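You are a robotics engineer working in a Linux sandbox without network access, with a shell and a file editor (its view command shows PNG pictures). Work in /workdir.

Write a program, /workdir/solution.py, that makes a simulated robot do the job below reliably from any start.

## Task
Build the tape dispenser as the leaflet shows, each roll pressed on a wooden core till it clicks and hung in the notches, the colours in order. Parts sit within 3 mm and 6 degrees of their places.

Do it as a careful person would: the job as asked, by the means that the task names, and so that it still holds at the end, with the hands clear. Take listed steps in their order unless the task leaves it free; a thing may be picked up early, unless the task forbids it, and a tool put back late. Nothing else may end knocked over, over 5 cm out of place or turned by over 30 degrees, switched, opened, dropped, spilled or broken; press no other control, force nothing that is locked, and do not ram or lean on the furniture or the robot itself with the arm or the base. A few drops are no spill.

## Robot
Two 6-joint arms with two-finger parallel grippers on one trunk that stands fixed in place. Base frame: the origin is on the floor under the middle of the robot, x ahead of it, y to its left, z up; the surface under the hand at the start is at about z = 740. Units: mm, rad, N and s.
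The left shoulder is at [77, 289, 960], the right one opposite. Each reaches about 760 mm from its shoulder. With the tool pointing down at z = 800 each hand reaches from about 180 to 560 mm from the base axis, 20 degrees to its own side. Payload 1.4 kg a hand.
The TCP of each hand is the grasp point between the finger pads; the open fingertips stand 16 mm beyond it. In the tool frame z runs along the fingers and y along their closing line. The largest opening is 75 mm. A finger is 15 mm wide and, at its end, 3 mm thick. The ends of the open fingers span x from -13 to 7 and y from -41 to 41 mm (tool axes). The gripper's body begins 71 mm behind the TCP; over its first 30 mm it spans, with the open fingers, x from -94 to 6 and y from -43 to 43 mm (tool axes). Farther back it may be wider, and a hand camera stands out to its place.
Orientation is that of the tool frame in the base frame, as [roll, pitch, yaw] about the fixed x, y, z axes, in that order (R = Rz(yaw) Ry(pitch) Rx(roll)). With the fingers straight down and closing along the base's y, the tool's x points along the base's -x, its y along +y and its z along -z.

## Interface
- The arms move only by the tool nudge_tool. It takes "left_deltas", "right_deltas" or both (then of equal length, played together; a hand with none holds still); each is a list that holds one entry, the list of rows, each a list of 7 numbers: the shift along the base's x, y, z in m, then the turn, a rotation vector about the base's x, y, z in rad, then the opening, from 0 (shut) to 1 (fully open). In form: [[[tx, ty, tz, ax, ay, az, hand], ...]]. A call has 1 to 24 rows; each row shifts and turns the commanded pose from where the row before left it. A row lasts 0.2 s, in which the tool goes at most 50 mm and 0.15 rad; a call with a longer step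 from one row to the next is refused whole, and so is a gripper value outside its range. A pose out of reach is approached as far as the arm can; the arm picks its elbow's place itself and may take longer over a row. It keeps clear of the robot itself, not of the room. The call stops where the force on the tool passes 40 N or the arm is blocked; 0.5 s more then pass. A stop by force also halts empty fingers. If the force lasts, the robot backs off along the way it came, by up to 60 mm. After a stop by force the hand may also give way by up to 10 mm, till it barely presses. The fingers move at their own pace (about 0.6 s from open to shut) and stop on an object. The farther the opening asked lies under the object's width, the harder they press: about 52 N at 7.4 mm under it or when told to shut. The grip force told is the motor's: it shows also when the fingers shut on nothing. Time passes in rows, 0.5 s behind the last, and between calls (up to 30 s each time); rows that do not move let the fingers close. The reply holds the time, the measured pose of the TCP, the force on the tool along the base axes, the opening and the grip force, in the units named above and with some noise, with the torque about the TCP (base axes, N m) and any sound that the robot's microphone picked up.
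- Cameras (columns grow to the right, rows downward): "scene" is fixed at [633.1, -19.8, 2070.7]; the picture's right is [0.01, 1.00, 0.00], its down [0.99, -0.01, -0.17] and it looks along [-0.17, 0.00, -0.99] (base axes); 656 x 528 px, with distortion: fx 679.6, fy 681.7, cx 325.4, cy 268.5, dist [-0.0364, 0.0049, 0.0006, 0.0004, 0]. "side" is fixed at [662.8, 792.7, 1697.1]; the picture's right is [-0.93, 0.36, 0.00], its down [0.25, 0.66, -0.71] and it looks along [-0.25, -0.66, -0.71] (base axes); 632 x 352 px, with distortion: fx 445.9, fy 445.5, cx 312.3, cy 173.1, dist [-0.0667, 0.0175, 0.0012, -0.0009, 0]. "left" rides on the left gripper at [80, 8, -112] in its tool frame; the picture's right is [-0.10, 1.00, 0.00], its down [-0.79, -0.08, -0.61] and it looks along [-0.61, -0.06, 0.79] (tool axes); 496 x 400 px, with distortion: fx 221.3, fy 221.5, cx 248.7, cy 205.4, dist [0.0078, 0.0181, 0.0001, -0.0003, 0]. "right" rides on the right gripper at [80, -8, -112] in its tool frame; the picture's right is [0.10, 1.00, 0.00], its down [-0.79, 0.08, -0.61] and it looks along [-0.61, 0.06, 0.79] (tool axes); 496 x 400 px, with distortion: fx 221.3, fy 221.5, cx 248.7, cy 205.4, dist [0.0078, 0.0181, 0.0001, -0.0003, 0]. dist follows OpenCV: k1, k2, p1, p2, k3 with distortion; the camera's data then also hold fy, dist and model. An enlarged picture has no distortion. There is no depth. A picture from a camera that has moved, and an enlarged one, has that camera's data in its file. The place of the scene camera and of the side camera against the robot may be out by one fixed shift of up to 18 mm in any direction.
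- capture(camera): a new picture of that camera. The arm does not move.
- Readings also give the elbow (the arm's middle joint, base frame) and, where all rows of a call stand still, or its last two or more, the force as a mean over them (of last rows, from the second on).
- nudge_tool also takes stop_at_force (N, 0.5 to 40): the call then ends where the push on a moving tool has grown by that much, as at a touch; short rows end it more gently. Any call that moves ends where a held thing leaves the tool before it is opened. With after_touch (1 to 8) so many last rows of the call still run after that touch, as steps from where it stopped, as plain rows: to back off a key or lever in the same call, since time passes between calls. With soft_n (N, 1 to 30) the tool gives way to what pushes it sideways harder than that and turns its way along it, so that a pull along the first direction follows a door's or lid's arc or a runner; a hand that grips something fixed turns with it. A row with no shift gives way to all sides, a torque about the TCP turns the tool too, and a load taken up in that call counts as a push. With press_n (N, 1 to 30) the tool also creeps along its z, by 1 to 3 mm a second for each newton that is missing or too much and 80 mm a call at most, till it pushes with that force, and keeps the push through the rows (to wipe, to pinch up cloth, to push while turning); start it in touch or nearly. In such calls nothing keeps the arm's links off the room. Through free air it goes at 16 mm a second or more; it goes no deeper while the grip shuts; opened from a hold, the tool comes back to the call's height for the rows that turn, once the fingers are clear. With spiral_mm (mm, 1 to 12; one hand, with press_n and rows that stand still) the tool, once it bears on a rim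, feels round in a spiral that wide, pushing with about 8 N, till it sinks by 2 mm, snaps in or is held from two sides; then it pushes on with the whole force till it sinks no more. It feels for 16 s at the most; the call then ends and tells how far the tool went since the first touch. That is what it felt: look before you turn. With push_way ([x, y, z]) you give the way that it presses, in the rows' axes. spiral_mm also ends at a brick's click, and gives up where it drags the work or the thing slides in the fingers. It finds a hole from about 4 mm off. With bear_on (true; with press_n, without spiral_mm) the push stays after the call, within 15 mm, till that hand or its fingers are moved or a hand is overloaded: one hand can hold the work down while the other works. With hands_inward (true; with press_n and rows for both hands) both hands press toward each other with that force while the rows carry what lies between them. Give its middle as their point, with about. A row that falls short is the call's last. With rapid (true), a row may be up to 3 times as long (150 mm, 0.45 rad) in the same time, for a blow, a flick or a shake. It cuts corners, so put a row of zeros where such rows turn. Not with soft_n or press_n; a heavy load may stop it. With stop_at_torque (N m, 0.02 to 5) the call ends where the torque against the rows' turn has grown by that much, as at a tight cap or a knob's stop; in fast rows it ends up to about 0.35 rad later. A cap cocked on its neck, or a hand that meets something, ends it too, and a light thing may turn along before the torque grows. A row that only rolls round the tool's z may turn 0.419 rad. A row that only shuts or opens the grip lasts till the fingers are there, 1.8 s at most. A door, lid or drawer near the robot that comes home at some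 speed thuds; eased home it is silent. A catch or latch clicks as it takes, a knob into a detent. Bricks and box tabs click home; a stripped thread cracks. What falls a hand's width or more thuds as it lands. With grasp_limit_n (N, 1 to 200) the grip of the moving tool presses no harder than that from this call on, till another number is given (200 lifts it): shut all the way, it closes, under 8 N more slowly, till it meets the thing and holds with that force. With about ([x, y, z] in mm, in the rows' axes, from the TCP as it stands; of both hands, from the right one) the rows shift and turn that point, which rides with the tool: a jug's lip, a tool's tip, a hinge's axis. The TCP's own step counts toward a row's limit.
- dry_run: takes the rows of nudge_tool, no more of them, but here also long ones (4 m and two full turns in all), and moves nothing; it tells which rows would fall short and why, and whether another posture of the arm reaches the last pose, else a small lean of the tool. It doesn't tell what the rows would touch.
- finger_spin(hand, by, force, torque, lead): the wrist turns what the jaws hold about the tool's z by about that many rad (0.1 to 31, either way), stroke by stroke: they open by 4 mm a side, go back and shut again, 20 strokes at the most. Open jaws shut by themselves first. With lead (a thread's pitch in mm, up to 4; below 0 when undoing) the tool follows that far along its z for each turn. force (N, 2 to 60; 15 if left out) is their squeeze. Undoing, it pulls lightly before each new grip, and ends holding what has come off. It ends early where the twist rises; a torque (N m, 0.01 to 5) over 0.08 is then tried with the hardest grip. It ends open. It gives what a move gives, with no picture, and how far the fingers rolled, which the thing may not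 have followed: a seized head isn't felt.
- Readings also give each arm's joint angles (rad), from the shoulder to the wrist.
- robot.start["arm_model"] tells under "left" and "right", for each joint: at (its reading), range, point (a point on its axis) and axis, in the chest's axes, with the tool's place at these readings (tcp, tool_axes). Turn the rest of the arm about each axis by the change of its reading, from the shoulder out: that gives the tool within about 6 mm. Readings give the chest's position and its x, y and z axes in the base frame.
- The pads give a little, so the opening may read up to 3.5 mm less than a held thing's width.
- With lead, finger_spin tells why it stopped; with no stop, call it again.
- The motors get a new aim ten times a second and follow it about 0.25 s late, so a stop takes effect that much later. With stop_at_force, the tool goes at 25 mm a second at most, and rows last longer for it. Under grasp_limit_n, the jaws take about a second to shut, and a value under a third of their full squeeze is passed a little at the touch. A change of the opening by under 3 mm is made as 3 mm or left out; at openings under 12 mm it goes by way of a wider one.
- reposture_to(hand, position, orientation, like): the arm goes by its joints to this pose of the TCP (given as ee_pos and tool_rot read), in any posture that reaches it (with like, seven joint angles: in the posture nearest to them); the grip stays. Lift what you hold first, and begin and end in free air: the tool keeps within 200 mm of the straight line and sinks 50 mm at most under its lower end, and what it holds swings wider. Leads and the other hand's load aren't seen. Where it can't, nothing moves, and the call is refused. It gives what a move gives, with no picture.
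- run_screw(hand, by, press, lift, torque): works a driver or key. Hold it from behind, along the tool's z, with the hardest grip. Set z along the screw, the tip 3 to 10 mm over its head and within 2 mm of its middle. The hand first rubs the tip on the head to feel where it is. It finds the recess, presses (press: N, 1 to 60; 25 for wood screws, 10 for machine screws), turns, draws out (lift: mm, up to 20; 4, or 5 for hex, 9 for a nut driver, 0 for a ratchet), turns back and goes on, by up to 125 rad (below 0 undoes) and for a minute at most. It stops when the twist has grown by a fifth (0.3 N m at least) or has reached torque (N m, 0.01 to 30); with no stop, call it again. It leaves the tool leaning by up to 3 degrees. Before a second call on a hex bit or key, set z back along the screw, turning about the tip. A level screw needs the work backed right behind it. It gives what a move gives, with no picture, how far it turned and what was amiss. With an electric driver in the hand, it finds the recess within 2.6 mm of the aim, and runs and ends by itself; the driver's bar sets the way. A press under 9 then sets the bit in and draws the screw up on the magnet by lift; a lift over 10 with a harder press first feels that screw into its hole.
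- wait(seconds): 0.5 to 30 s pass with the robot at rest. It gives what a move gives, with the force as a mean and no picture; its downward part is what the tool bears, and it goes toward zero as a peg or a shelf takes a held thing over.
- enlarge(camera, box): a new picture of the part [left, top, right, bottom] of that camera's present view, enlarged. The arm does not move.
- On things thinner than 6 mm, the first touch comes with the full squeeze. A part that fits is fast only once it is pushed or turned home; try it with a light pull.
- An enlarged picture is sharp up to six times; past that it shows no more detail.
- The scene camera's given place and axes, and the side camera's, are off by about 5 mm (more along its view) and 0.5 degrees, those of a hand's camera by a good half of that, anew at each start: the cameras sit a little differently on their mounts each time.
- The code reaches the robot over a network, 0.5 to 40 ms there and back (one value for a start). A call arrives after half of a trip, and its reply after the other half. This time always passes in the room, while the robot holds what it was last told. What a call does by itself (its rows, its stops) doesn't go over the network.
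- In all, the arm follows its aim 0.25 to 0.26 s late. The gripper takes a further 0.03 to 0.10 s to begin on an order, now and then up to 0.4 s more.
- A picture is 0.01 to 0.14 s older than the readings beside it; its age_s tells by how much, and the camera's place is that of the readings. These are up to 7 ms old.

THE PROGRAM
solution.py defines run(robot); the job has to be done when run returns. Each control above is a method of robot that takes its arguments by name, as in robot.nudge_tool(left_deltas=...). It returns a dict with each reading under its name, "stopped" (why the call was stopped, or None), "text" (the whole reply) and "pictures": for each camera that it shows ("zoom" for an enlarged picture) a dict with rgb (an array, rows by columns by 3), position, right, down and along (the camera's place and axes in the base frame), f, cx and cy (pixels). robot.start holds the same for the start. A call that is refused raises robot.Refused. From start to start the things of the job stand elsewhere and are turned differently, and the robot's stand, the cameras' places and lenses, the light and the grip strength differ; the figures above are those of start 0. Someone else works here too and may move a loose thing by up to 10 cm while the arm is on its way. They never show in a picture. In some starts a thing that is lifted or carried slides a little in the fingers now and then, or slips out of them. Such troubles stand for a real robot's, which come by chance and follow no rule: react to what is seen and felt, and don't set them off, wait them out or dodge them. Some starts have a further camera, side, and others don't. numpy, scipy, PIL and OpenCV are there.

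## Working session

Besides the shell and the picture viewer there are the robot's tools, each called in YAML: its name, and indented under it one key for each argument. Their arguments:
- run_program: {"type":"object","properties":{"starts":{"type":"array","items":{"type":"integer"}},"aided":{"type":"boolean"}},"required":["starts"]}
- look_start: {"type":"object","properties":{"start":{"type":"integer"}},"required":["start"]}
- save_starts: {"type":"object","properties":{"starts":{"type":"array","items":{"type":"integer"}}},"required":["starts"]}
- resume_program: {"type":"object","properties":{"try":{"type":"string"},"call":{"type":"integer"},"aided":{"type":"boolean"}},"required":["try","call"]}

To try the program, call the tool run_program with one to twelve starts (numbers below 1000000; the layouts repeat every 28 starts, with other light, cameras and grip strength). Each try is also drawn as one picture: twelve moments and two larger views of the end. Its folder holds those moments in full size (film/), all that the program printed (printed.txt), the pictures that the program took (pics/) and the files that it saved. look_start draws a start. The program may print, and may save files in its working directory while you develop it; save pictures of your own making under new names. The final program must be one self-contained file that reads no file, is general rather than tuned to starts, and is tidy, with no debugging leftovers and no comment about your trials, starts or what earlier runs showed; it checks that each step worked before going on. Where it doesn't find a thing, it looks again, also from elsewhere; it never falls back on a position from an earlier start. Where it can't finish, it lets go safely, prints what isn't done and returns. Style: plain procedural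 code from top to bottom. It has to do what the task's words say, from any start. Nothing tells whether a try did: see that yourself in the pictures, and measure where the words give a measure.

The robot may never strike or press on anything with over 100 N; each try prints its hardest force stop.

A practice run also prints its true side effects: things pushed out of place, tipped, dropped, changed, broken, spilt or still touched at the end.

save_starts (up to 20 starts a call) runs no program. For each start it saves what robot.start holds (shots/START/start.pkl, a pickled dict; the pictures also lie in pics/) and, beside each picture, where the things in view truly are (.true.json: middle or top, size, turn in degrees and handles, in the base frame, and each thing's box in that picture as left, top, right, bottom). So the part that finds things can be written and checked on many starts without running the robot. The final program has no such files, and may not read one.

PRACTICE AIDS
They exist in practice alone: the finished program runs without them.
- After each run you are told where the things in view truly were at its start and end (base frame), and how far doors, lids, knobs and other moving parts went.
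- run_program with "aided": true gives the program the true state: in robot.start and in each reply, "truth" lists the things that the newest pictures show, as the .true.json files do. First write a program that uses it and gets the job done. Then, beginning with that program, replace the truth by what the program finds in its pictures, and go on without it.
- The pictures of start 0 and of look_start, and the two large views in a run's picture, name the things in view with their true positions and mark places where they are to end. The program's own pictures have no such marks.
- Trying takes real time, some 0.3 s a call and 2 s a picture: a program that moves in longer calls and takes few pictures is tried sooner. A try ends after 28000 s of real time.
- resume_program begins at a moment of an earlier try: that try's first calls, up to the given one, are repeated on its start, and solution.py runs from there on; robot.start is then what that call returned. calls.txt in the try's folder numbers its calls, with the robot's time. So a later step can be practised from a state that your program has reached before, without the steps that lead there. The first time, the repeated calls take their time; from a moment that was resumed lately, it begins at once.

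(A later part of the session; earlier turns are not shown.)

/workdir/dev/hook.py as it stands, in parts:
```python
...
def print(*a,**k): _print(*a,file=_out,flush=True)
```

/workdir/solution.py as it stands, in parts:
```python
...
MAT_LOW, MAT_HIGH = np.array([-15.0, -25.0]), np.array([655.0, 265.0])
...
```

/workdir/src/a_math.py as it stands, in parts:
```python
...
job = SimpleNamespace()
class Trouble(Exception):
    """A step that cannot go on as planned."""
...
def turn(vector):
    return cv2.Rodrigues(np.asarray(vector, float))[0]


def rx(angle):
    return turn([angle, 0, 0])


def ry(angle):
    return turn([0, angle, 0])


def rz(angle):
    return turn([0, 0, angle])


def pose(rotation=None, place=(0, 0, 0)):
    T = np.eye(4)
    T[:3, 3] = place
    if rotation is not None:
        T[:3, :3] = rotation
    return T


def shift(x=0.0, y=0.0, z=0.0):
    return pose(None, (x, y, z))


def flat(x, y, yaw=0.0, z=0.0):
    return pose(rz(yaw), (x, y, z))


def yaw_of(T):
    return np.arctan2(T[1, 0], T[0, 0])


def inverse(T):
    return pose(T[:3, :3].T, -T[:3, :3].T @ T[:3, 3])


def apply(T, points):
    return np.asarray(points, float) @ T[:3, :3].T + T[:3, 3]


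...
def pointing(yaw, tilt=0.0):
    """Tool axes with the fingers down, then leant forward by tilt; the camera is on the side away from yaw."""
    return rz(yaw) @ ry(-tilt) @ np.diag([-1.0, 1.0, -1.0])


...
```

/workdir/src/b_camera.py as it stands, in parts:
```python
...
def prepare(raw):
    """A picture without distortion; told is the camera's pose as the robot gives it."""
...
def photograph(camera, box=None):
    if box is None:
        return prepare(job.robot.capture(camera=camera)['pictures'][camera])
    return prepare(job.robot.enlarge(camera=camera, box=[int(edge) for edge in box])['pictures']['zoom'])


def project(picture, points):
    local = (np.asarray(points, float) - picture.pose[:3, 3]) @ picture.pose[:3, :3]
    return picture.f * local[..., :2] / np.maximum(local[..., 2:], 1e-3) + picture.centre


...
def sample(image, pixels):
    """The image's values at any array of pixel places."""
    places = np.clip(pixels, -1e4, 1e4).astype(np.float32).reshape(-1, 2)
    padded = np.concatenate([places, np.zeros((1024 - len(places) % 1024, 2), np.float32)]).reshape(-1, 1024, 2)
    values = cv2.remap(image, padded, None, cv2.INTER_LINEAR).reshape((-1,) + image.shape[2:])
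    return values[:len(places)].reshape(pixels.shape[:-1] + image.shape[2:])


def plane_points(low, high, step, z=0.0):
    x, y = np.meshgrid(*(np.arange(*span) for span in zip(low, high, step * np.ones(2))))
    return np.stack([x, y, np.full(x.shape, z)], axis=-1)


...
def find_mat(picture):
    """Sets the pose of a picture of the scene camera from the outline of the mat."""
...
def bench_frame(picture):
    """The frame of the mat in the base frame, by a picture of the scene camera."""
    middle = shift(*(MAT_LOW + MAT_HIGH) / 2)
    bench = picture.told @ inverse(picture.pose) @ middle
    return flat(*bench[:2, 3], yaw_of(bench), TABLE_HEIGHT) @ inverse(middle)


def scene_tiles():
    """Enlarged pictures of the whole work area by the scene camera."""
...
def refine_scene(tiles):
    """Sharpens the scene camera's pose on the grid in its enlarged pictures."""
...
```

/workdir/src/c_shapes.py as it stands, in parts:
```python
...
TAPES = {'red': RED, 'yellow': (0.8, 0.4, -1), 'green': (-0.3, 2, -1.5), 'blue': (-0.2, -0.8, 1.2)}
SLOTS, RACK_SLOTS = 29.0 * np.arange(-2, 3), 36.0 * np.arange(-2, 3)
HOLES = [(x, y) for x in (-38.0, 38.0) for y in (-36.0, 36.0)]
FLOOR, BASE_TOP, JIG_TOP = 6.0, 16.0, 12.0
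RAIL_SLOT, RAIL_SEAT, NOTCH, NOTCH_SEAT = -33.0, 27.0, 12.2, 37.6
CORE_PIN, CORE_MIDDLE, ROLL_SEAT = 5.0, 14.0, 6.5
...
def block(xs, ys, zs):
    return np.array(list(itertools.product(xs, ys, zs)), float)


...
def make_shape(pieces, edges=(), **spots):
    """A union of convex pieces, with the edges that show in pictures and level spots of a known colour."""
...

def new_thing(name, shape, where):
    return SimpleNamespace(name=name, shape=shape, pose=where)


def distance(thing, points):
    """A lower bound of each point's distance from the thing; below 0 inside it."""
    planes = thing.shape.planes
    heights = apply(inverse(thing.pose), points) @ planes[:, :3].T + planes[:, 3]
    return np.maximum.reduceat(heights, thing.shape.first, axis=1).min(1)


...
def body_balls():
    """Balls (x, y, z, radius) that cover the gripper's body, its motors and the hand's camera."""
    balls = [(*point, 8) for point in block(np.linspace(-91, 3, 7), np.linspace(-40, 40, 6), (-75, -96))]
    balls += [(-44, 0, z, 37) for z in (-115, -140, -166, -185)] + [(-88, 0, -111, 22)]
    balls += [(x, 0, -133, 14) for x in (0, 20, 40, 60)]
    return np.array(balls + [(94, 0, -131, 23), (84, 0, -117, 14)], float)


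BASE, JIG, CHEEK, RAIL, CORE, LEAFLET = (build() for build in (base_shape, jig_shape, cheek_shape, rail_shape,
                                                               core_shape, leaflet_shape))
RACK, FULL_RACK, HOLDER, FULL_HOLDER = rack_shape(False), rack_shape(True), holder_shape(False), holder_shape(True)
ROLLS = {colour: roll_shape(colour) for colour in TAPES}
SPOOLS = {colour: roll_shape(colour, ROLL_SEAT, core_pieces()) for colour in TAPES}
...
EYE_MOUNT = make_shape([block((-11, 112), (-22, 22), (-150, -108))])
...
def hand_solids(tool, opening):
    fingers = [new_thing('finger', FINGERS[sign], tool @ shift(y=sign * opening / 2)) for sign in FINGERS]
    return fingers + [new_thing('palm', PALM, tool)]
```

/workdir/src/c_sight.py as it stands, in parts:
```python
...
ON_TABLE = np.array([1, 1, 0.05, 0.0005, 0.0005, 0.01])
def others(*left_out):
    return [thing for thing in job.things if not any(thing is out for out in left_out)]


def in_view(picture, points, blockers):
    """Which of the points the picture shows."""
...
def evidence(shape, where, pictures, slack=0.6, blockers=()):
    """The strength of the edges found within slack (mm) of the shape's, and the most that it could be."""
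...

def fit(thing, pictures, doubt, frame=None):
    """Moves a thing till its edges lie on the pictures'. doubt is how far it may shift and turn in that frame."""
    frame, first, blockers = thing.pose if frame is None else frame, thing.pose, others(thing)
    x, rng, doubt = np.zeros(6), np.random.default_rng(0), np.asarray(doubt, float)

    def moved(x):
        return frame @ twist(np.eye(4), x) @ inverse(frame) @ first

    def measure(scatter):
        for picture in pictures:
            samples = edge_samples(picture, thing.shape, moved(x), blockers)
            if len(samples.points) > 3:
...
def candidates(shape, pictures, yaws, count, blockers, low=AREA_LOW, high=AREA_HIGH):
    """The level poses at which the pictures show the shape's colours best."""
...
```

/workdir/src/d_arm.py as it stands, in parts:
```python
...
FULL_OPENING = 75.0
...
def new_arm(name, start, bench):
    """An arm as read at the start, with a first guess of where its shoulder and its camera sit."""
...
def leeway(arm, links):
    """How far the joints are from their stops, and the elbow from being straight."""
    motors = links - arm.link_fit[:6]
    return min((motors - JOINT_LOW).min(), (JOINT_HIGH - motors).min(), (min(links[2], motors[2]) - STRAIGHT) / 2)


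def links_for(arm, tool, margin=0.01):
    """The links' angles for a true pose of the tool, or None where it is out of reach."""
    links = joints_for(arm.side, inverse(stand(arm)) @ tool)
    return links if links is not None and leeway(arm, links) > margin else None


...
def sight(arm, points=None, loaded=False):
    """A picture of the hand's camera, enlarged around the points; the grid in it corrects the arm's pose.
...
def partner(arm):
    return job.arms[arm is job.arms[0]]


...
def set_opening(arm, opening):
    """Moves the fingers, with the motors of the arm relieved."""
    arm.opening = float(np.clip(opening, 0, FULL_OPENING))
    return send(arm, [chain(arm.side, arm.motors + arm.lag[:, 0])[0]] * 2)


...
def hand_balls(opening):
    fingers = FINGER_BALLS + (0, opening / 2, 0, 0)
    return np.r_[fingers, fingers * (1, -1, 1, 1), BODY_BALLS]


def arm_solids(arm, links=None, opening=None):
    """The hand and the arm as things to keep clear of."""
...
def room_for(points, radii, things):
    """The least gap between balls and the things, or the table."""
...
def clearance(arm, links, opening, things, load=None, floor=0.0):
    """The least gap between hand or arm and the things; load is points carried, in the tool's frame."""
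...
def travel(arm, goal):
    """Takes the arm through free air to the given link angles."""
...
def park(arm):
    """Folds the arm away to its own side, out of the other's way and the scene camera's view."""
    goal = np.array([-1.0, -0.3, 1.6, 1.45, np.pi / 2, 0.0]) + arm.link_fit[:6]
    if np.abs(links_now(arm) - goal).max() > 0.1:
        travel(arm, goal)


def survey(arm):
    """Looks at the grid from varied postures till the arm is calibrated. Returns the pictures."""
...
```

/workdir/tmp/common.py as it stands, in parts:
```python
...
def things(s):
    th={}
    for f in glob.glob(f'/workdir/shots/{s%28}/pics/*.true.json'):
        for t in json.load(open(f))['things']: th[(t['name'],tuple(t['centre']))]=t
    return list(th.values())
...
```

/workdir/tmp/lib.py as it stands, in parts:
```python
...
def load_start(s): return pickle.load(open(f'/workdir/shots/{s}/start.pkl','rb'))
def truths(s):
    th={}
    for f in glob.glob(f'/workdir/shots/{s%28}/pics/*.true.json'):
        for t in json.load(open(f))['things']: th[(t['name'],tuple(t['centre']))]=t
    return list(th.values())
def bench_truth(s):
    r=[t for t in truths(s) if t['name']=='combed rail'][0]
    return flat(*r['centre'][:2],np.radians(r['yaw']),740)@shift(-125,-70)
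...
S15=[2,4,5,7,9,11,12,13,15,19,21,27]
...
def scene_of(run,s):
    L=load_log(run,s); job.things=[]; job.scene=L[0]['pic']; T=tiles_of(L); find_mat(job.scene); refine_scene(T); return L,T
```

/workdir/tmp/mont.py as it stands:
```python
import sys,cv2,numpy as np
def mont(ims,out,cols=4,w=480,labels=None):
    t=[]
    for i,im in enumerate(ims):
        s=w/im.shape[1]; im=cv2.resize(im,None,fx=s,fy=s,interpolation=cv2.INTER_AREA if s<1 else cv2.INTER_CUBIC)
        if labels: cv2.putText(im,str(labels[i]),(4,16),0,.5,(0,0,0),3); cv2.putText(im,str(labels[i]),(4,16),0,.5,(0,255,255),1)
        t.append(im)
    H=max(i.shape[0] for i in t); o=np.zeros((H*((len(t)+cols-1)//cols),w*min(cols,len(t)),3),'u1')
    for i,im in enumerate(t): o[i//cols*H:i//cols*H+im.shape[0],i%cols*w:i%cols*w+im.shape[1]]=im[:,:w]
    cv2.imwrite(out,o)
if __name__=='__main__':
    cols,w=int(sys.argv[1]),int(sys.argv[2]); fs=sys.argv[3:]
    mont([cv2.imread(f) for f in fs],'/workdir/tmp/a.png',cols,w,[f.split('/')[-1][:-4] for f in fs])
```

View /workdir/tmp/b.png

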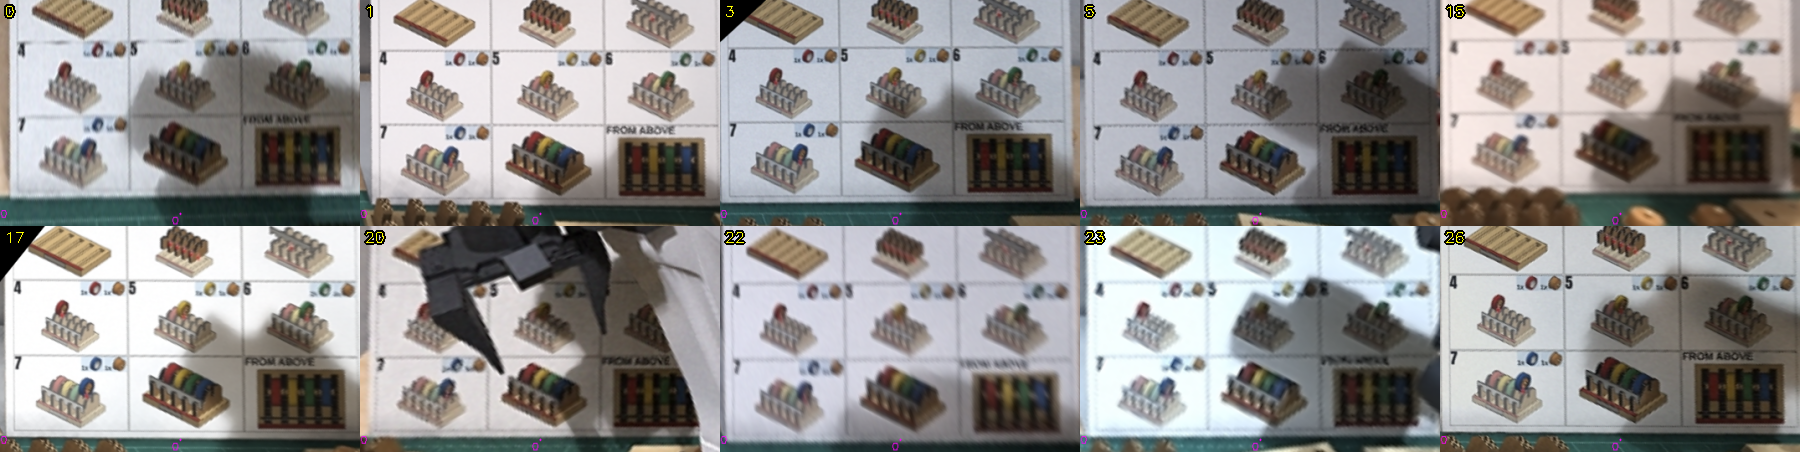

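```bash
cd /workdir
python - <<'E'
exec(open('/workdir/tmp/lib.py').read())
for s in range(28):
    B=bench_truth(s); I=inverse(B); o=[]
    o.append('%2d L(%d,%d) R(%d,%d)'%(s,*apply(I,(60,300,0))[:2],*apply(I,(60,-300,0))[:2]))
    for t in truths(s):
        c=apply(I,t['centre']); n=t['name']
        if 'base' in n: o.append('B(%d,%d,y%d)'%(c[0],c[1],(t['yaw']-np.degrees(yaw_of(B))+180)%360-180))
        if 'core' in n: o.append('c(%d,%d%s)'%(c[0],c[1],'' if round(c[2])==14 and not t['tilt'] else ',z%d t%d'%(c[2],t['tilt'])))
        if 'roll' in n: o.append('%s(%d,%d%s)'%(n[0].upper() if n[0]!='b' else 'Bl',c[0],c[1],'' if round(c[2]) in(7,8) and not t['tilt'] else ',z%d t%d'%(c[2],t['tilt'])))
    print(' '.join(o))
E
```

```text
 0 L(300,-354) R(724,69) B(306,168,y-1) c(324,12) c(597,241) c(257,50) c(192,-13) R(583,364) Y(431,16) G(616,166) Bl(531,56)
 1 L(300,-454) R(724,-30) B(315,169,y0) c(526,335) c(533,216,z21 t0) c(361,79) c(533,144,z21 t0) R(641,257) Y(376,9) G(631,152) Bl(262,32)
 2 L(350,-404) R(774,19) B(287,135,y69) c(456,216,z21 t0) c(533,216,z21 t0) c(421,123,z16 t28) c(629,304) R(627,193) Y(344,-8) G(602,79) Bl(465,48)
 3 L(300,-454) R(724,-30) B(308,171,y-3) c(571,339) c(464,17) c(392,59) c(402,-16) R(636,222) Y(269,28) G(603,132) Bl(545,18)
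 4 L(350,-404) R(774,19) B(330,128,y-79) c(596,393) c(597,328) c(486,-1) c(529,109,z16 t30) R(646,203) Y(455,74) G(629,118) Bl(558,11)
 5 L(350,-404) R(774,19) B(315,178,y-11) c(456,216,z21 t0) c(571,233,z15 t25) c(238,40) c(426,77) R(587,395) Y(330,62) G(600,56) Bl(410,-10)
 6 L(-45,-275) R(555,-275) B(315,170,y0) c(422,127,z16 t28) c(256,21) c(164,-4) c(626,183) R(338,73) Y(449,38) G(631,341) Bl(528,23)
 7 L(400,-354) R(825,69) B(281,58,y99) c(270,207) c(590,335) c(414,142) c(386,12) R(607,195) Y(463,29) G(669,358) Bl(549,40)
 8 L(350,-404) R(774,19) B(325,168,y0) c(381,22) c(297,3) c(544,108,z16 t28) c(256,77) R(631,246) Y(226,6) G(635,86) Bl(453,10)
 9 L(450,-354) R(874,69) B(273,153,y-102) c(456,216,z21 t0) c(654,329) c(581,152) c(646,249) R(380,201) Y(412,61) G(373,-14) Bl(532,9)
10 L(55,-275) R(655,-275) B(336,184,y-5) c(653,215) c(336,76) c(575,224) c(277,63) R(438,29) Y(341,0) G(589,315) Bl(566,85)
11 L(450,-354) R(874,69) B(306,96,y9) c(529,109,z16 t29) c(356,221) c(123,2) c(592,367) R(619,214) Y(335,-11) G(636,79) Bl(490,25)
12 L(5,-325) R(605,-325) B(317,140,y133) c(509,8) c(591,321) c(457,144,z21 t0) c(340,-5) R(644,387) Y(248,0) G(640,169) Bl(450,80)
13 L(55,-275) R(655,-275) B(298,164,y13) c(457,216,z21 t0) c(640,400) c(634,323) c(443,22) R(614,194) Y(197,15) G(596,89) Bl(316,36)
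14 L(350,-404) R(774,19) B(311,135,y128) c(465,10) c(391,1) c(561,337) c(568,230,z16 t27) R(647,206) Y(256,-7) G(608,53) Bl(530,65)
15 L(400,-354) R(825,69) B(306,63,y-52) c(299,203) c(566,247,z16 t27) c(544,110,z16 t30) c(383,207) R(624,133) Y(443,12) G(612,341) Bl(571,28)
16 L(105,-224) R(705,-225) B(342,95,y91) c(228,127) c(398,210) c(606,294) c(205,20) R(615,196) Y(451,31) G(607,107) Bl(535,38)
17 L(300,-454) R(724,-30) B(321,48,y99) c(456,216,z21 t0) c(649,166) c(441,52) c(533,144,z21 t0) R(598,329) Y(302,189) G(623,59) Bl(207,8)
18 L(400,-354) R(824,69) B(326,182,y7) c(362,7) c(636,236) c(170,-7) c(625,136) R(629,300) Y(462,16) G(378,80) Bl(289,74)
19 L(350,-404) R(774,19) B(306,144,y-103) c(360,9) c(611,214) c(423,168,z16 t30) c(533,144,z21 t0) R(570,361) Y(452,70) G(632,75) Bl(532,40)
20 L(300,-405) R(724,19) B(308,164,y1) c(501,45) c(533,214,z21 t0) c(427,99) c(532,143,z21 t0) R(624,255) Y(400,21) G(594,75) Bl(297,62)
21 L(55,-275) R(655,-275) B(294,171,y-2) c(458,50) c(467,109,z16 t29) c(640,277) c(533,144,z21 t0) R(628,205) Y(260,52) G(600,17) Bl(337,17)
22 L(350,-404) R(774,19) B(289,149,y-96) c(456,216,z21 t0) c(533,216,z21 t0) c(360,7) c(431,72) R(626,258) Y(109,-4) G(626,52) Bl(469,4)
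23 L(350,-404) R(774,19) B(325,182,y9) c(532,215,z21 t0) c(503,57) c(456,144,z21 t0) c(306,56) R(622,294) Y(228,18) G(618,74) Bl(366,68)
24 L(350,-354) R(774,69) B(319,189,y3) c(457,215,z21 t0) c(589,275) c(640,367) c(501,107,z16 t27) R(605,89) Y(340,70) G(429,9) Bl(255,30)
25 L(350,-404) R(774,19) B(302,185,y-3) c(346,-2) c(436,58) c(583,344) c(661,321) R(595,245) Y(247,25) G(629,120) Bl(533,63)
26 L(350,-354) R(774,69) B(301,144,y95) c(225,6) c(586,141) c(395,206) c(499,98) R(604,217) Y(430,72) G(623,301) Bl(413,3)
27 L(205,-125) R(805,-125) B(334,177,y6) c(627,233) c(613,137) c(449,0) c(533,143,z21 t0) R(606,356) Y(253,59) G(517,75) Bl(351,40)
```

```bash
cd /workdir && cat > src/e_find.py <<'E'
# ---------------------------------------------------------------- where everything is

def level(where, z=0.0):
    return flat(*where[:2, 3], yaw_of(where), z)


def move_thing(thing, where):
    """Gives a thing a new pose; what stands in it goes along."""
    for other in job.things:
        if other.on is thing:
            other.pose = where @ inverse(thing.pose) @ other.pose
    thing.pose = where


def add_thing(name, shape, where, on=None):
    job.things.append(new_thing(name, shape, where, on))
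    return job.things[-1]


def add_room(bench):
    """The robot's trunk, the bench beside the work area, and the strip in which the leaflet stands."""
    job.things = []
    add_thing('trunk', make_shape([block((-200, 110), (-400, 400), (850, 925))]), inverse(bench))
    slope = np.array([(x, y, z) for x in (0, 1500) for y, z in ((-15, 0), (130, 263), (190, 0))], float)
    add_thing('next bench', make_shape([block((0, 500), (-315, 190), (0, 70)), slope]), shift(MAT_HIGH[0] + 40, MAT_HIGH[1]))
    return add_thing('leaflet', make_shape([slope]), shift(-200, MAT_HIGH[1]))


def look_from_above():
    """Enlarged pictures by the scene camera, with both arms out of its way."""
    for arm in job.arms:
        park(arm)
    tiles = scene_tiles()
    for tile in tiles:
        tile.hand = [solid for arm in job.arms for solid in arm_solids(arm)]
    return tiles


def find_leaflet(leaflet, tiles):
    """The leaflet stands along the mat's far edge, with a wall behind it."""
    guesses = [flat(x, MAT_HIGH[1] - y, yaw) for x in range(150, 510, 10) for y in (0, 10) for yaw in (-0.025, 0.025)]
    leaflet.shape, leaflet.pose = LEAFLET, max(guesses, key=lambda guess: evidence(LEAFLET, guess, tiles, 6)[0])
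    leaflet.pose = fit(leaflet, tiles, (6, 6, 0.3, 0.01, 0.001, 0.02)).pose
    add_thing('wall', make_shape([block((-500, 1500), (190, 300), (0, 800))]), shift(y=leaflet.pose[1, 3]))


def find_fixture(name, shape, pictures):
    """A thing that is screwed down square on the mat."""
    fits = [fit(new_thing(name, shape, guess), pictures, ON_TABLE * (8, 8, 1, 1, 1, 1))
            for guess, _ in candidates(shape, pictures, [0.0], 3, job.things, MAT_LOW, MAT_HIGH)]
    fits = [found for found in fits if is_free(shape, found.pose) and found.score > 0.4]
    if not fits:
        raise Trouble(f'the {name} is not to be found')
    return add_thing(name, shape, level(max(fits, key=lambda found: found.score).pose))


def is_free(shape, where, slack=3.0):
    """Whether a shape can stand there without cutting into what is known."""
    inner = apply(where, shape.skin)
    inner = np.r_[inner, apply(where, shape.middle)[None]]
    return room_for(inner, np.zeros(len(inner)), [thing for thing in job.things if thing.shape is not JIG]) > -slack


def resting_poses(shape, spot):
    """The ways in which a shape may lie at a level pose, each with how far a fit may move it from there."""
    if shape is not CORE:
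        return [(spot, ON_TABLE * 5)]
    for hole in apply(job.jig.pose, [(*hole, JIG_TOP - CORE_PIN) for hole in HOLES]):
        if np.linalg.norm(hole[:2] - spot[:2, 3]) < 14:
            return [(shift(*hole), ON_TABLE * 1.5)]
    leaning = [(spot @ pose(rz(way) @ rx(0.48), (0, 0, 16)) @ shift(z=-CORE_MIDDLE), (4, 4, 1, 0.15, 0.15, 0.001))
               for way in np.arange(8) * np.pi / 4]
    return [(spot, ON_TABLE * 4)] + leaning


def fit_resting(thing, spot, pictures):
    """The best fit of a thing that lies loose near a level pose."""
    fits = []
    for guess, doubt in resting_poses(thing.shape, spot):
        centre = apply(guess, thing.shape.middle)
        fits.append(fit(new_thing(thing.name, thing.shape, guess), pictures, doubt, shift(*centre), others(thing)))
        fits[-1].score -= 0.06 * (guess[2, 2] < 0.99)
        if fits[-1].score > 0.85:
            break
    return max(fits, key=lambda found: found.score)


def find_loose(things, pictures):
    """Looks for things of one shape in the pictures, and enters those that it finds. Returns the others."""
    shape, missing, fits = things[0].shape, list(things), []
    job.things = others(*things)
    yaws = np.radians(np.arange(0, 360, 5)) if shape is BASE else [0.0]
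    for spot, match in candidates(shape, pictures, yaws, 2 * len(things) + 2, job.things):
        if is_free(shape, spot, 10):
            fits.append(fit_resting(things[0], spot, pictures))
            fits[-1].merit = fits[-1].score + 0.3 * match
    for found in sorted(fits, key=lambda found: -found.merit):
        if missing and found.score > 0.58 and found.merit > 0.7 and is_free(shape, found.pose):
            move_thing(missing[0], found.pose)
            job.things.append(missing.pop(0))
    return missing
E
python - <<'E'
import re
p='/workdir/src/c_shapes.py'; s=open(p).read()
s=s.replace("""def new_thing(name, shape, where):
    return SimpleNamespace(name=name, shape=shape, pose=where)""","""def new_thing(name, shape, where, on=None):
    return SimpleNamespace(name=name, shape=shape, pose=where, on=on)""")
open(p,'w').write(s)
p='/workdir/src/c_sight.py'; s=open(p).read()
s=s.replace("def fit(thing, pictures, doubt, frame=None):","def fit(thing, pictures, doubt, frame=None, blockers=None):")
s=s.replace("""    frame, first, blockers = thing.pose if frame is None else frame, thing.pose, others(thing)
""","""    first, blockers = thing.pose, others(thing) if blockers is None else blockers
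    frame = first if frame is None else frame
""")
open(p,'w').write(s)
E
cat > tmp/t_find.py <<'E'
exec(open('/workdir/tmp/lib.py').read())
for s in [int(a) for a in sys.argv[1:]] or S15:
    t0=time.time(); L,T=scene_of('015',s); bench=bench_frame(job.scene); lf=add_room(bench)
    find_leaflet(lf,T)
    job.jig=find_fixture('jig',JIG,T); rack=find_fixture('rack',FULL_RACK,T); holder=find_fixture('holder',FULL_HOLDER,T)
    base=new_thing('base',BASE,np.eye(4)); m=find_loose([base],T)
    P=T+([e['pic'] for e in L if e['kind']=='sight' and e['pic'].support] if s!=4 else [])
    t1=time.time()
    for c in TAPES: m+=find_loose([new_thing(c,ROLLS[c],np.eye(4))],P)
    m+=find_loose([new_thing('core',CORE,np.eye(4)) for _ in range(4)],P)
    I=inverse(bench_truth(s)); TR=[(t['name'],apply(I,t['centre']),t) for t in truths(s)]
    o=[]
    for t in job.things[4:]:
        c=apply(t.pose,t.shape.middle); k=[x for x in TR if t.name in x[0] and('base' in x[0])==(t.name=='base')]
        if k:
            x=min(k,key=lambda x:np.linalg.norm(x[1]-c)); o.append('%s %.1f%s'%(t.name,np.linalg.norm(x[1]-c),' t%d/%d'%(np.degrees(np.arccos(min(t.pose[2,2],1))),x[2]['tilt']) if x[2]['tilt'] or t.pose[2,2]<.99 else ''))
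        else: o.append('%s(%d,%d)'%(t.name,*c[:2]))
    print(s,'%.0f+%.0fs'%(t1-t0,time.time()-t1),' '.join(o),'MISSING',[t.name for t in m])
E
python tmp/t_find.py
```

```text
2 6+36s jig(494,180) rack(109,180) holder(125,70) base 0.2 red 0.9 yellow 1.0 green 0.8 blue 1.0 core 0.7 core 0.9 core 0.7 core 0.3 t26/28 MISSING []
4 5+8s jig(494,179) rack(109,180) holder(125,70) base 0.4 red 0.6 yellow 0.9 green 0.9 blue 0.8 core 1.3 core 2.8 t29/30 core 2.7 MISSING ['core']
5 5+31s jig(494,179) rack(109,180) holder(125,70) base 0.3 red 0.9 yellow 1.4 green 0.6 blue 1.0 core 0.6 core 0.6 core 0.6 core 1.0 t23/25 MISSING []
7 5+31s jig(494,180) rack(109,180) holder(125,70) base 0.4 red 1.4 yellow 1.1 green 0.8 blue 1.1 core 0.6 core 0.8 core 1.1 core 0.8 MISSING []
9 6+30s jig(494,180) rack(109,180) holder(125,70) base 0.4 red 1.0 yellow 1.0 green 0.7 blue 1.2 core 0.8 core 1.6 core 0.4 core 1.6 MISSING []
11 5+33s jig(494,180) rack(109,180) holder(125,70) base 0.8 red 0.9 yellow 1.1 green 0.8 blue 0.8 core 0.8 core 0.9 t26/29 core 2.7 MISSING ['core']
12 5+38s jig(494,180) rack(109,180) holder(124,70) base 0.2 red 1.2 yellow 1.2 green 1.0 blue 1.0 core 0.4 core 0.9 core 1.1 core 0.4 MISSING []
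13 4+35s jig(494,180) rack(109,180) holder(123,70) base 0.3 red 0.9 yellow 1.2 green 0.8 blue 1.0 core 0.2 core 0.7 core 0.6 MISSING ['core']
15 5+39s jig(494,179) rack(109,180) holder(125,70) base 0.7 red 0.8 yellow 1.2 green 1.5 blue 0.7 core 1.1 core 0.7 core 1.1 t28/30 core 1.7 t25/27 MISSING []
19 6+38s jig(494,180) rack(109,180) holder(124,70) base 0.9 red 0.6 yellow 1.6 green 1.1 blue 0.8 core 0.9 core 0.3 core 0.4 core 1.4 t26/30 MISSING []
21 5+35s jig(494,180) rack(109,180) holder(125,70) base 0.8 red 1.1 yellow 1.0 green 0.8 blue 1.1 core 1.0 core 0.4 core 0.8 core 0.7 t26/29 MISSING []
27 5+38s jig(494,179) rack(109,180) holder(125,70) base 0.5 yellow 0.8 blue 1.4 core 0.7 core 1.9 core 0.4 core 0.7 MISSING ['red', 'green']
```

```bash
cd /workdir && cat >> src/e_find.py <<'E'


def shown_well(picture, spots):
    sharpness = picture.f / np.linalg.norm(spots - picture.pose[:3, 3], axis=1)
    return in_view(picture, spots, job.things) & (sharpness > 0.6) & (sample(picture.rgb, project(picture, spots)).max(1) > 30)


def viewpoint(spots, rng):
    """The free arm, and the angles of its links, with which a hand's camera takes in most of the spots."""
    best = (0, None, None)
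    for arm in [arm for arm in job.arms if not arm.held] * 150:
        spot = spots[rng.integers(len(spots))]
        outward = np.arctan2(*(spot - arm.shoulder[:3, 3])[1::-1])
        place = spot + rz(outward) @ rng.uniform((-170, -60, 90), (40, 60, 170))
        tool = pose(pointing(outward + rng.uniform(-1, 1), rng.uniform(-0.5, 0.5)), place)
        links = links_for(arm, tool, 0.08)
        if links is not None:
            arm.lens.pose, arm.lens.hand = tool @ arm.eye, hand_solids(tool, FULL_OPENING)
            near = spots[np.linalg.norm(spots - arm.lens.pose[:3, 3], axis=1) < 340]
            count = in_view(arm.lens, near, job.things).sum()
            if count > best[0] and clearance(arm, links, FULL_OPENING, job.things) > 35:
                best = count, arm, links
    return best[1:]


def search(things, pictures):
    """Finds loose things in the pictures; for those not found the hands look where the pictures show least."""
    rng, missing, pictures = np.random.default_rng(len(pictures) + job.searches), things, list(pictures)
    job.things, job.searches = others(*things), job.searches + 1
    spots = plane_points(AREA_LOW + 30, AREA_HIGH - 20, 20, 5).reshape(-1, 3)
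    spots = spots[np.min([distance(thing, spots) for thing in job.things], axis=0) > 12]
    looks = sum(shown_well(picture, spots) * 1.0 for picture in pictures)
    for _ in range(10):
        shapes = {id(thing.shape): thing.shape for thing in missing}.values()
        missing = [lost for shape in shapes
                   for lost in find_loose([thing for thing in missing if thing.shape is shape], pictures)]
        if not missing:
            return
        for _ in range(2):
            dark = looks <= np.percentile(looks, 12)
            arm, links = viewpoint(spots[dark], rng)
            if arm:
                park(partner(arm))
                set_opening(arm, FULL_OPENING)
                travel(arm, links)
                pictures.append(sight(arm))
                looks = looks + shown_well(pictures[-1], spots)
            looks = looks + 0.3 * dark
    raise Trouble('not found: ' + ', '.join(thing.name for thing in missing))


def find_everything(start):
    """Sets up the frame of the mat, calibrates the arms, and finds the fixtures and the parts."""
    job.scene, job.things, job.searches = prepare(start['pictures']['scene']), [], 0
    find_mat(job.scene)
    bench = bench_frame(job.scene)
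    job.arms = [new_arm(name, start, bench) for name in ('left', 'right')]
    add_room(bench)
    for arm in job.arms:
        park(arm)
    job.scene = photograph('scene')
    find_mat(job.scene)
    tiles = scene_tiles()
    refine_scene(tiles)
    bench = bench_frame(job.scene)
    for arm in job.arms:
        arm.shoulder = arm.first_shoulder = inverse(bench) @ shift(60, 300 * arm.side, 960)
    find_leaflet(add_room(bench), tiles)
    job.jig = find_fixture('jig', JIG, tiles)
    rack, holder = find_fixture('rack', FULL_RACK, tiles), find_fixture('holder', FULL_HOLDER, tiles)
    rack.shape, holder.shape = RACK, HOLDER
    job.cheeks = [add_thing('cheek', CHEEK, rack.pose @ shift(x, 0, FLOOR), rack) for x in RACK_SLOTS]
    job.rail = add_thing('rail', RAIL, holder.pose @ shift(z=FLOOR), holder)
    job.base = new_thing('base', BASE, np.eye(4))
    job.rolls = [new_thing(f'{colour} roll', ROLLS[colour], np.eye(4)) for colour in TAPES]
    job.cores = [new_thing('core', CORE, np.eye(4)) for _ in TAPES]
    missing, pictures = find_loose([job.base], tiles), list(tiles)
    for arm in job.arms:
        park(partner(arm))
        pictures += survey(arm)
    search(missing + job.rolls + job.cores, pictures)
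E
cat > src/f_plan.py <<'E'
# ---------------------------------------------------------------- choosing hands and grips

HOVER, FINGERTIP = 50.0, 16.0
TILTS = np.radians(np.arange(-40, 61, 10))
SPINS = [flat(0, 0, angle) for angle in np.radians(np.arange(0, 360, 20))]


def new_grip(axes, point, width, cost, spare=14.0, beyond=FINGERTIP):
    """The tool's pose in a part's frame: the point lies that far beyond the TCP, the fingers open by spare."""
    return SimpleNamespace(tool=pose(axes, np.array(point) - beyond * axes[:, 2]), width=width, cost=cost,
                           opening=width + spare, release=width + min(spare, 10))


def cheek_grips():
    """By its faces from above, or, when it lies flat, by its edges."""
    grips = [new_grip(pointing(way * np.pi / 2, tilt), (0, u, v), 10, cost + 0.5 * (tilt - 0.2) ** 2, beyond=0)
             for u, v, cost in ((0, 40, 0), (-25, 32, 0.4), (26, 40, 0.4)) for way in (1, -1) for tilt in TILTS]
    return grips + [new_grip(ry(side * np.pi / 2) @ pointing(way * np.pi / 2, tilt), (side * (6 * abs(tilt) - 3), u, v / 2), v, 3 + tilt ** 2)
                    for u, v in ((-33, 42), (22, 53)) for side in (1, -1) for way in (1, -1) for tilt in TILTS[1:-2:2]]


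def rail_grips():
    """By its top edge between two cheeks, or, when it lies flat, by its edges."""
    grips = [new_grip(pointing(yaw, tilt), (x, 0, v), 3, (x / 60) ** 2 + 0.1 * (v - 12) + tilt ** 2)
             for x in SLOTS[:4] + 14.5 for v in (12, 15) for yaw in (0, np.pi) for tilt in TILTS]
    return grips + [new_grip(rx(side * np.pi / 2) @ pointing(yaw, 0), (x, side * 0.9, 11), 22, 3)
                    for x in SLOTS[:4] + 14.5 for side in (1, -1) for yaw in (0, np.pi)]


def core_grips():
    """By its body, from above the flange, or from any side when it has fallen."""
    grips = [new_grip(pointing(0, tilt), (0, 0, 9.5 + 6 * abs(np.sin(tilt))), 30.6, 0.5 * tilt ** 2, 20) for tilt in TILTS]
    return grips + [new_grip(pointing(0, tilt), (0, 0, 15), 30.6, 2, 20, 9) for tilt in np.radians((-110, -90, -70, 75, 90))]


def rim_grips(low):
    """By the rim of a roll whose lower face lies at low."""
    return [new_grip(pointing(0, tilt), (0, 0, low + 3 + 6 * abs(np.sin(tilt))), 48, tilt ** 2, 18) for tilt in TILTS]


def face_grips(middle, width, clear, cost):
    """By the two faces of something round, with the fingertips that far from its axis."""
    return [new_grip(rx(side * np.pi / 2) @ pointing(0), (0, -side * clear, middle), width, cost, 16) for side in (1, -1)]


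def base_grips():
    """By two ribs, with the fingertips in the slots beside them."""
    return [new_grip(pointing(way * np.pi / 2, tilt), (0, y, 9 + 4 * abs(tilt)), 45.4, (y / 30) ** 2 + tilt ** 2, 8.6)
            for y in (-20, 0, 20) for way in (1, -1) for tilt in TILTS[1:-2]]


def add_grips():
    """Gives each shape its grips and the turns under which it looks the same."""
    over = shift(z=7.5) @ pose(rx(np.pi)) @ shift(z=-7.5)
    for shapes, grips, turns in (([BASE], base_grips(), [np.eye(4)]), ([CHEEK], cheek_grips(), [np.eye(4)]),
                                 ([RAIL], rail_grips(), [np.eye(4)]), ([CORE], core_grips(), SPINS),
                                 (ROLLS.values(), rim_grips(0) + face_grips(7.5, 15, 12, 3), SPINS + [over @ spin for spin in SPINS]),
                                 (SPOOLS.values(), rim_grips(ROLL_SEAT) + face_grips(CORE_MIDDLE, 18, 8.5, 0), SPINS)):
        for shape in shapes:
            shape.grips, shape.turns = grips, turns


def new_goal(seat, where, entry, cost=0.0):
    """A pose in the frame of a seat; on its way down a part first meets the seat entry above that pose."""
    return SimpleNamespace(seat=seat, pose=where, entry=entry, cost=cost)


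def upward(tool):
    """The way up along which the open fingers slide off a part."""
    way = np.array([0, 0, 1.0]) - tool[2, 1] * tool[:3, 1] - 0.01 * tool[:3, 2]
    return way / np.linalg.norm(way)


def strain(arm, links):
    return 8 * max(0.35 - leeway(arm, links), 0) ** 2 + 0.03 * links[5] ** 2


def best_pose(arm, options, opening, things, bound=np.inf):
    """Of (cost, tool pose, tag) the cheapest that the arm reaches with room to spare, as (cost, tag)."""
    reached, best = [], (np.inf, None)
    for cost, tool, tag in options:
        links = links_for(arm, tool, 0.04) if cost < bound and tool[2, 2] < 0.2 else None
        if links is not None:
            reached.append((cost + strain(arm, links), links, tool, tag))
    for cost, links, tool, tag in sorted(reached, key=lambda option: option[0]):
        if cost >= min(bound, best[0]):
            break
        above = links_for(arm, shift(*HOVER * upward(tool)) @ tool, 0.02)
        room = -1 if above is None else clearance(arm, links, opening, things)
        if room > 0.4 and clearance(arm, above, opening, things) > 2:
            best = min(best, (cost + 0.5 * max(1 - room / 6, 0) ** 2, tag), key=lambda option: option[0])
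    return best


def plan_grasp(arm, thing, grip, bound=np.inf):
    """The cost of taking a resting thing with that grip, and the turn of the thing's frame that goes with it."""
    options = [(0, thing.pose @ spin @ grip.tool, spin) for spin in thing.shape.turns]
    return best_pose(arm, options, grip.opening, job.things, bound)


def plan_placing(arm, thing, grip, goals, bound=np.inf):
    """The cost of bringing a thing held with that grip to the best of the goals, and that goal."""
    options = [(goal.cost, goal.seat.pose @ goal.pose @ spin @ grip.tool, new_goal(goal.seat, goal.pose @ spin, goal.entry))
               for goal in goals for spin in thing.shape.turns]
    return best_pose(arm, options, grip.release, others(thing), bound)


def plan_pick(thing, goals):
    """The best (cost, arm, grip, turn) for taking a thing; with goals, such that the same grip brings it there."""
    best = (np.inf, None, None, None)
    for grip, arm in itertools.product(sorted(thing.shape.grips, key=lambda grip: grip.cost), job.arms):
        cost, spin = plan_grasp(arm, thing, grip, best[0] - grip.cost)
        if spin is not None and goals:
            cost += plan_placing(arm, thing, grip, goals, best[0] - grip.cost - cost)[0]
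        if cost + grip.cost < best[0]:
            best = cost + grip.cost, arm, grip, spin
    return best


def hands_apart(first, second):
    """The least gap between two hands on one part, each given as (tool pose, opening), while either draws back."""
    least = np.inf
    for (tool, opening), (other, other_opening) in ((first, second), (second, first)):
        balls = hand_balls(opening)
        solids = hand_solids(other, other_opening) + [new_thing('camera', EYE_MOUNT, other)]
        for back in (0, 15, 35):
            points = apply(tool @ shift(z=-back), balls[:, :3])
            least = min(least, *((distance(solid, points) - balls[:, 3]).min() for solid in solids))
    return least


def second_grips(giver, goals):
    """Grips with which the other hand can take a held thing, the most useful first, each with its turn."""
    thing, taker, found = giver.held, partner(giver), []
    first = (inverse(giver.in_hand), giver.grip.release)
    costs = [[grip.cost + plan_placing(arm, thing, grip, goals)[0] for grip in thing.shape.grips] for arm in (taker, giver)]
    last = thing.shape.grips[int(np.argmin(costs[1]))]
    for grip, cost in zip(thing.shape.grips, costs[0]):
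        if np.isinf(cost) and np.isinf(min(costs[0])) and np.isfinite(min(costs[1])):
            room = max(hands_apart((grip.tool, grip.release), (spin @ last.tool, last.opening)) for spin in thing.shape.turns[::2])
            cost = grip.cost + 10 / room if room > 3 else np.inf
        for spin in thing.shape.turns * bool(np.isfinite(cost)):
            room = hands_apart(first, (spin @ grip.tool, grip.opening))
            if room > 2:
                found.append((cost + 10 / min(room, 15), grip, spin))
    return [option[1:] for option in sorted(found, key=lambda option: option[0])]


def plan_meeting(giver, taker_tool, opening):
    """The best (cost, giver's links, taker's links) for a hand-over low above the mat; taker_tool is in the giver's."""
    taker, rng, reached = partner(giver), np.random.default_rng(0), []
    turns = Rotation.random(5000, random_state=0).as_matrix()
    for axes in turns[(turns[:, 2, 2] < 0.1) & ((turns @ taker_tool[:3, 2])[:, 2] < 0.1)]:
        tool = pose(axes, rng.uniform((200, 20, 90), (560, 150, 200)))
        pair = [links_for(giver, tool, 0.15)]
        if pair[0] is not None:
            pair += [links_for(taker, tool @ taker_tool, 0.15), links_for(giver, tool @ shift(z=-HOVER), 0.1),
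                     links_for(taker, tool @ taker_tool @ shift(z=-HOVER), 0.1)]
        if all(links is not None for links in pair):
            over_base = np.linalg.norm(tool[:2, 3] - job.base.pose[:2, 3]) < 110
            reached.append((strain(giver, pair[0]) + strain(taker, pair[1]) + tool[2, 3] / 200 + over_base, pair))
    things = others(giver.held)
    for cost, pair in sorted(reached, key=lambda option: option[0]):
        if min(clearance(arm, links, FULL_OPENING, things) for arm, links in zip((giver, taker) * 2, pair)) > 25 \
                and clearance(taker, pair[1], opening, arm_solids(giver, pair[0])[3:]) > 15:
            return cost, pair[0], pair[3]
    return np.inf, None, None
E
cat > tmp/t_plan.py <<'E'
exec(open('/workdir/tmp/lib.py').read())
def world(s):
    st=load_start(s); B=bench_truth(s); I=inverse(B)
    job.arms=[new_arm(n,st,B) for n in('left','right')]
    for a in job.arms: a.motors=np.array([-1.0,-0.3,1.6,1.45,np.pi/2,0.0])
    lf=add_room(B); lf.shape=LEAFLET; lf.pose=flat(300,258)
    add_thing('wall', make_shape([block((-500, 1500), (190, 300), (0, 800))]), shift(y=258))
    job.jig=add_thing('jig',JIG,flat(494.4,180)); rack=add_thing('rack',RACK,flat(109.7,180.2)); h=add_thing('holder',HOLDER,flat(125,70))
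    job.cheeks=[add_thing('cheek', CHEEK, rack.pose @ shift(x, 0, FLOOR), rack) for x in RACK_SLOTS]
    job.rail=add_thing('rail',RAIL,h.pose@shift(z=FLOOR),h); job.cores=[]; R={}
    for t in truths(s):
        c=apply(I,t['centre']); n=t['name']
        if 'base' in n: job.base=add_thing('base',BASE,flat(c[0],c[1],np.radians(t['yaw'])-yaw_of(B)))
        if 'core' in n:
            T=shift(*c)
            if t['tilt']:
                d=c[:2]-(494.4,180); k=np.argmax(np.abs(d)); w=np.zeros(3); w[k]=np.sign(d[k]); T=pose(turn(np.cross((0,0,1),w)*np.radians(t['tilt'])),c)
            job.cores.append(add_thing('core',CORE,T@shift(z=-14)))
        if 'roll' in n: R[n.split()[0]]=add_thing(n,ROLLS[n.split()[0]],flat(*c[:2]))
        if n=='leaflet': lf.pose=flat(c[0],c[1]-96)
    job.rolls=[R[c] for c in TAPES]; add_grips()
def tell(p):
    return '--' if p[1] is None else '%s%d/%.1f'%(p[1].name[0].upper(),np.degrees(np.arccos(-p[2].tool[2,2])),p[0])
if __name__=='__main__':
  for s in [int(a) for a in sys.argv[1:]] or range(28):
    t0=time.time(); world(s); o=['%2d y%4d'%(s,np.degrees(yaw_of(job.base.pose)))]
    for c,x in list(zip(job.cheeks,SLOTS))[::-1]:
        g=[new_goal(job.base,shift(x,0,FLOOR),10)]; o.append(tell(plan_pick(c,g))); c.pose=job.base.pose@g[0].pose
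    g=[new_goal(job.base,shift(0,RAIL_SLOT,FLOOR+RAIL_SEAT),15)]; o.append('rail '+tell(plan_pick(job.rail,g))); job.rail.pose=job.base.pose@g[0].pose
    o.append('cores')
    for c in job.cores:
        if c.pose[2,3]<6: o.append(tell(plan_pick(c,[new_goal(job.jig,shift(*h,7),5) for h in HOLES])))
    o.append('rolls')
    for c in job.rolls: o.append(tell(plan_pick(c,[new_goal(job.jig,shift(*h,13.5),16) for h in HOLES])))
    o.append('hang'); sp=new_thing('sp',SPOOLS['red'],np.eye(4))
    for x in(-43.5,43.5):
        g=[new_goal(job.base,shift(x,NOTCH,FLOOR+v)@pose(ry(sd*np.pi/2))@shift(z=-14),30,.1*(v-46)) for v in(46,49,52) for sd in(1,-1)]
        o.append('/'.join('%.1f'%min(plan_placing(a,sp,gr,g)[0] for gr in sp.shape.grips) for a in job.arms))
    print(' '.join(o),'%.0fs'%(time.time()-t0))
E
sed -i 's/(94, 0, -131, 23), (84, 0, -117, 14)/(94, 0, -131, 27), (84, 0, -117, 14)/' src/c_shapes.py
(python tmp/t_plan.py $(seq 0 13) > tmp/o1.txt 2>&1 &  python tmp/t_plan.py $(seq 14 27) > tmp/o2.txt 2>&1; wait); cat tmp/o1.txt tmp/o2.txt
```

```text
 0 y  -1 L29/0.1 L29/0.1 L29/0.1 L29/0.1 L40/0.1 rail L10/0.4 cores R0/0.0 R0/0.0 R10/0.0 L19/0.1 rolls -- R0/0.2 R10/0.2 R0/0.2 hang 0.6/0.2 0.6/0.2 3s
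 1 y   0 L50/0.2 L50/0.3 L50/0.3 L50/0.6 L50/0.9 rail R29/0.9 cores R10/0.0 R0/0.0 rolls R0/0.2 R0/0.2 R0/0.2 R0/0.2 hang 1.0/0.2 1.0/0.2 3s
 2 y  69 -- L50/0.3 L50/0.3 L50/0.3 L50/0.6 rail -- cores R19/0.1 R0/0.0 rolls R0/0.2 R0/0.2 R0/0.2 R0/0.2 hang 0.2/0.3 0.2/0.5 3s
 3 y  -2 L50/0.2 L50/0.3 L50/0.3 L50/0.6 L50/0.9 rail R29/0.9 cores R0/0.1 R0/0.0 R0/0.0 R0/0.0 rolls R0/0.2 R0/0.2 R0/0.2 R0/0.2 hang 1.0/0.2 1.0/0.2 3s
 4 y -78 L40/0.2 L40/0.3 L50/1.6 -- -- rail L19/0.5 cores R40/0.3 R0/0.0 R0/0.0 R19/0.1 rolls R0/0.2 R0/0.2 R0/0.2 R0/0.2 hang 0.2/0.2 0.2/0.2 4s
 5 y -11 L40/0.1 L40/0.2 L50/0.2 L50/0.4 L50/0.7 rail R40/1.1 cores R0/0.1 R19/0.1 R0/0.0 rolls R40/0.6 R0/0.2 R0/0.2 R0/0.2 hang 0.7/0.2 0.7/0.2 3s
 6 y   0 R40/0.1 L40/0.2 L40/0.1 L29/0.1 L29/0.1 rail R19/0.5 cores R10/0.1 R0/0.0 R10/0.0 R10/0.0 rolls R0/0.2 R0/0.2 R40/0.9 R0/0.2 hang 0.2/0.2 0.2/0.2 3s
 7 y  99 L29/0.2 L40/0.2 L40/0.2 L50/0.3 L50/0.5 rail L0/1.8 cores L29/0.2 R10/0.1 R0/0.0 R0/0.0 rolls R0/0.2 R0/0.2 -- R0/0.2 hang 0.2/0.6 0.2/0.7 3s
 8 y   0 L40/0.1 L40/0.2 L50/0.2 L50/0.4 L50/0.6 rail R40/1.1 cores R0/0.0 R10/0.0 R0/0.1 R19/0.1 rolls R0/0.2 R19/0.3 R10/0.2 R0/0.2 hang 0.7/0.2 0.7/0.2 4s
 9 y-101 -- -- -- -- -- rail L19/0.6 cores R10/0.0 R0/0.0 R0/0.0 rolls R10/0.3 R0/0.2 L10/0.2 R0/0.2 hang 0.2/0.7 0.2/0.8 3s
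10 y  -5 L29/0.1 L29/0.1 L19/0.1 L19/0.0 L19/0.0 rail L10/0.5 cores R10/0.1 R10/0.0 R0/0.1 R19/0.1 rolls R0/0.2 R0/0.2 R29/0.5 R0/0.2 hang 0.2/0.2 0.2/0.2 3s
11 y   9 L40/0.1 L40/0.2 L50/0.4 L59/0.6 L59/1.0 rail L19/0.6 cores R10/0.1 R19/0.1 L10/0.1 R19/0.1 rolls R0/0.2 L10/0.2 R0/0.2 R0/0.2 hang 0.2/0.2 0.3/0.2 3s
12 y 133 -- -- -- -- -- rail -- cores R10/0.0 R40/0.4 R10/0.0 rolls -- R10/0.2 R10/0.2 R10/0.2 hang 0.7/0.2 0.7/0.2 3s
13 y  12 L29/0.1 L19/0.0 L19/0.0 L10/0.0 L10/0.0 rail L10/0.4 cores -- R40/0.3 R0/0.0 rolls R10/0.2 R19/0.3 R0/0.2 R0/0.2 hang 0.2/0.6 0.2/0.3 3s
14 y 128 -- -- -- -- -- rail -- cores R0/0.0 R0/0.0 R0/0.1 R10/0.1 rolls R0/0.2 R19/0.3 R0/0.2 R0/0.2 hang 0.2/0.2 0.2/0.2 4s
15 y -52 L29/0.1 L40/0.2 L40/0.2 L50/0.3 L50/0.4 rail L10/0.3 cores R19/0.1 R10/0.1 L10/0.1 R10/0.0 rolls R0/0.2 R0/0.2 R10/0.2 R0/0.2 hang 0.2/0.2 0.2/0.2 3s
16 y  91 L10/0.9 -- -- -- -- rail L10/0.4 cores L19/0.1 L19/0.1 R19/0.1 L19/0.1 rolls R0/0.2 R0/0.2 R0/0.2 R0/0.2 hang 0.2/0.2 0.2/0.2 3s
17 y  99 -- -- -- -- -- rail -- cores R0/0.0 R0/0.0 rolls R0/0.2 R10/0.2 R10/0.2 R10/0.3 hang 0.2/0.2 0.2/0.2 3s
18 y   6 L29/0.1 L40/0.1 L40/0.2 L50/0.2 L50/0.4 rail L10/0.6 cores R10/0.0 R0/0.0 L10/0.1 R0/0.0 rolls R0/0.2 R0/0.2 R0/0.2 L10/0.2 hang 0.7/0.2 0.7/0.2 3s
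19 y-103 -- -- -- -- -- rail L19/0.6 cores R0/0.0 R0/0.0 R29/0.2 rolls R50/1.1 R0/0.2 R0/0.2 R0/0.2 hang 0.2/0.3 0.2/0.3 3s
20 y   0 L40/0.1 L40/0.1 L40/0.1 L50/0.2 L50/0.2 rail R29/0.8 cores R0/0.0 R0/0.1 rolls R0/0.2 R0/0.2 R10/0.2 R0/0.2 hang 0.7/0.2 0.7/0.2 3s
21 y  -2 L19/0.0 L19/0.0 L19/0.0 L10/0.0 L10/0.0 rail L10/0.4 cores R10/0.0 R10/0.1 R29/0.2 rolls R10/0.2 R19/0.3 R0/0.2 R0/0.2 hang 0.2/0.2 0.2/0.2 3s
22 y -96 -- -- -- -- -- rail L19/0.6 cores R0/0.0 R0/0.0 rolls R0/0.2 L19/0.4 R0/0.2 R0/0.2 hang 0.2/0.2 0.2/0.3 3s
23 y   9 L40/0.1 L40/0.2 L50/0.2 L50/0.3 L50/0.6 rail R40/1.1 cores R0/0.0 R10/0.0 rolls R0/0.2 R19/0.3 R0/0.2 R0/0.2 hang 0.7/0.2 0.9/0.2 3s
24 y   2 L29/0.1 L29/0.1 L40/0.1 L40/0.1 L50/0.2 rail L10/0.6 cores R0/0.0 R29/0.4 R10/0.1 rolls R0/0.2 R0/0.2 R0/0.2 L10/0.3 hang 0.7/0.2 0.7/0.2 4s
25 y  -2 L40/0.1 L40/0.2 L50/0.2 L50/0.3 L50/0.6 rail R40/1.1 cores R0/0.0 R0/0.0 R10/0.1 R0/0.0 rolls R0/0.2 R19/0.3 R0/0.2 R0/0.2 hang 0.9/0.2 0.8/0.2 3s
26 y  95 -- -- L29/0.3 L40/0.2 L40/0.4 rail L10/1.4 cores L19/0.1 R0/0.0 R0/0.0 R0/0.1 rolls R0/0.2 R0/0.2 R0/0.2 R0/0.2 hang 0.2/0.2 0.2/0.2 4s
27 y   5 L10/0.0 L10/0.0 L10/0.0 L10/0.0 L10/0.0 rail L0/0.5 cores R0/0.0 R0/0.0 L0/0.0 rolls R19/0.3 L0/0.2 R0/0.2 L0/0.2 hang 0.2/0.2 0.2/0.2 5s
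```

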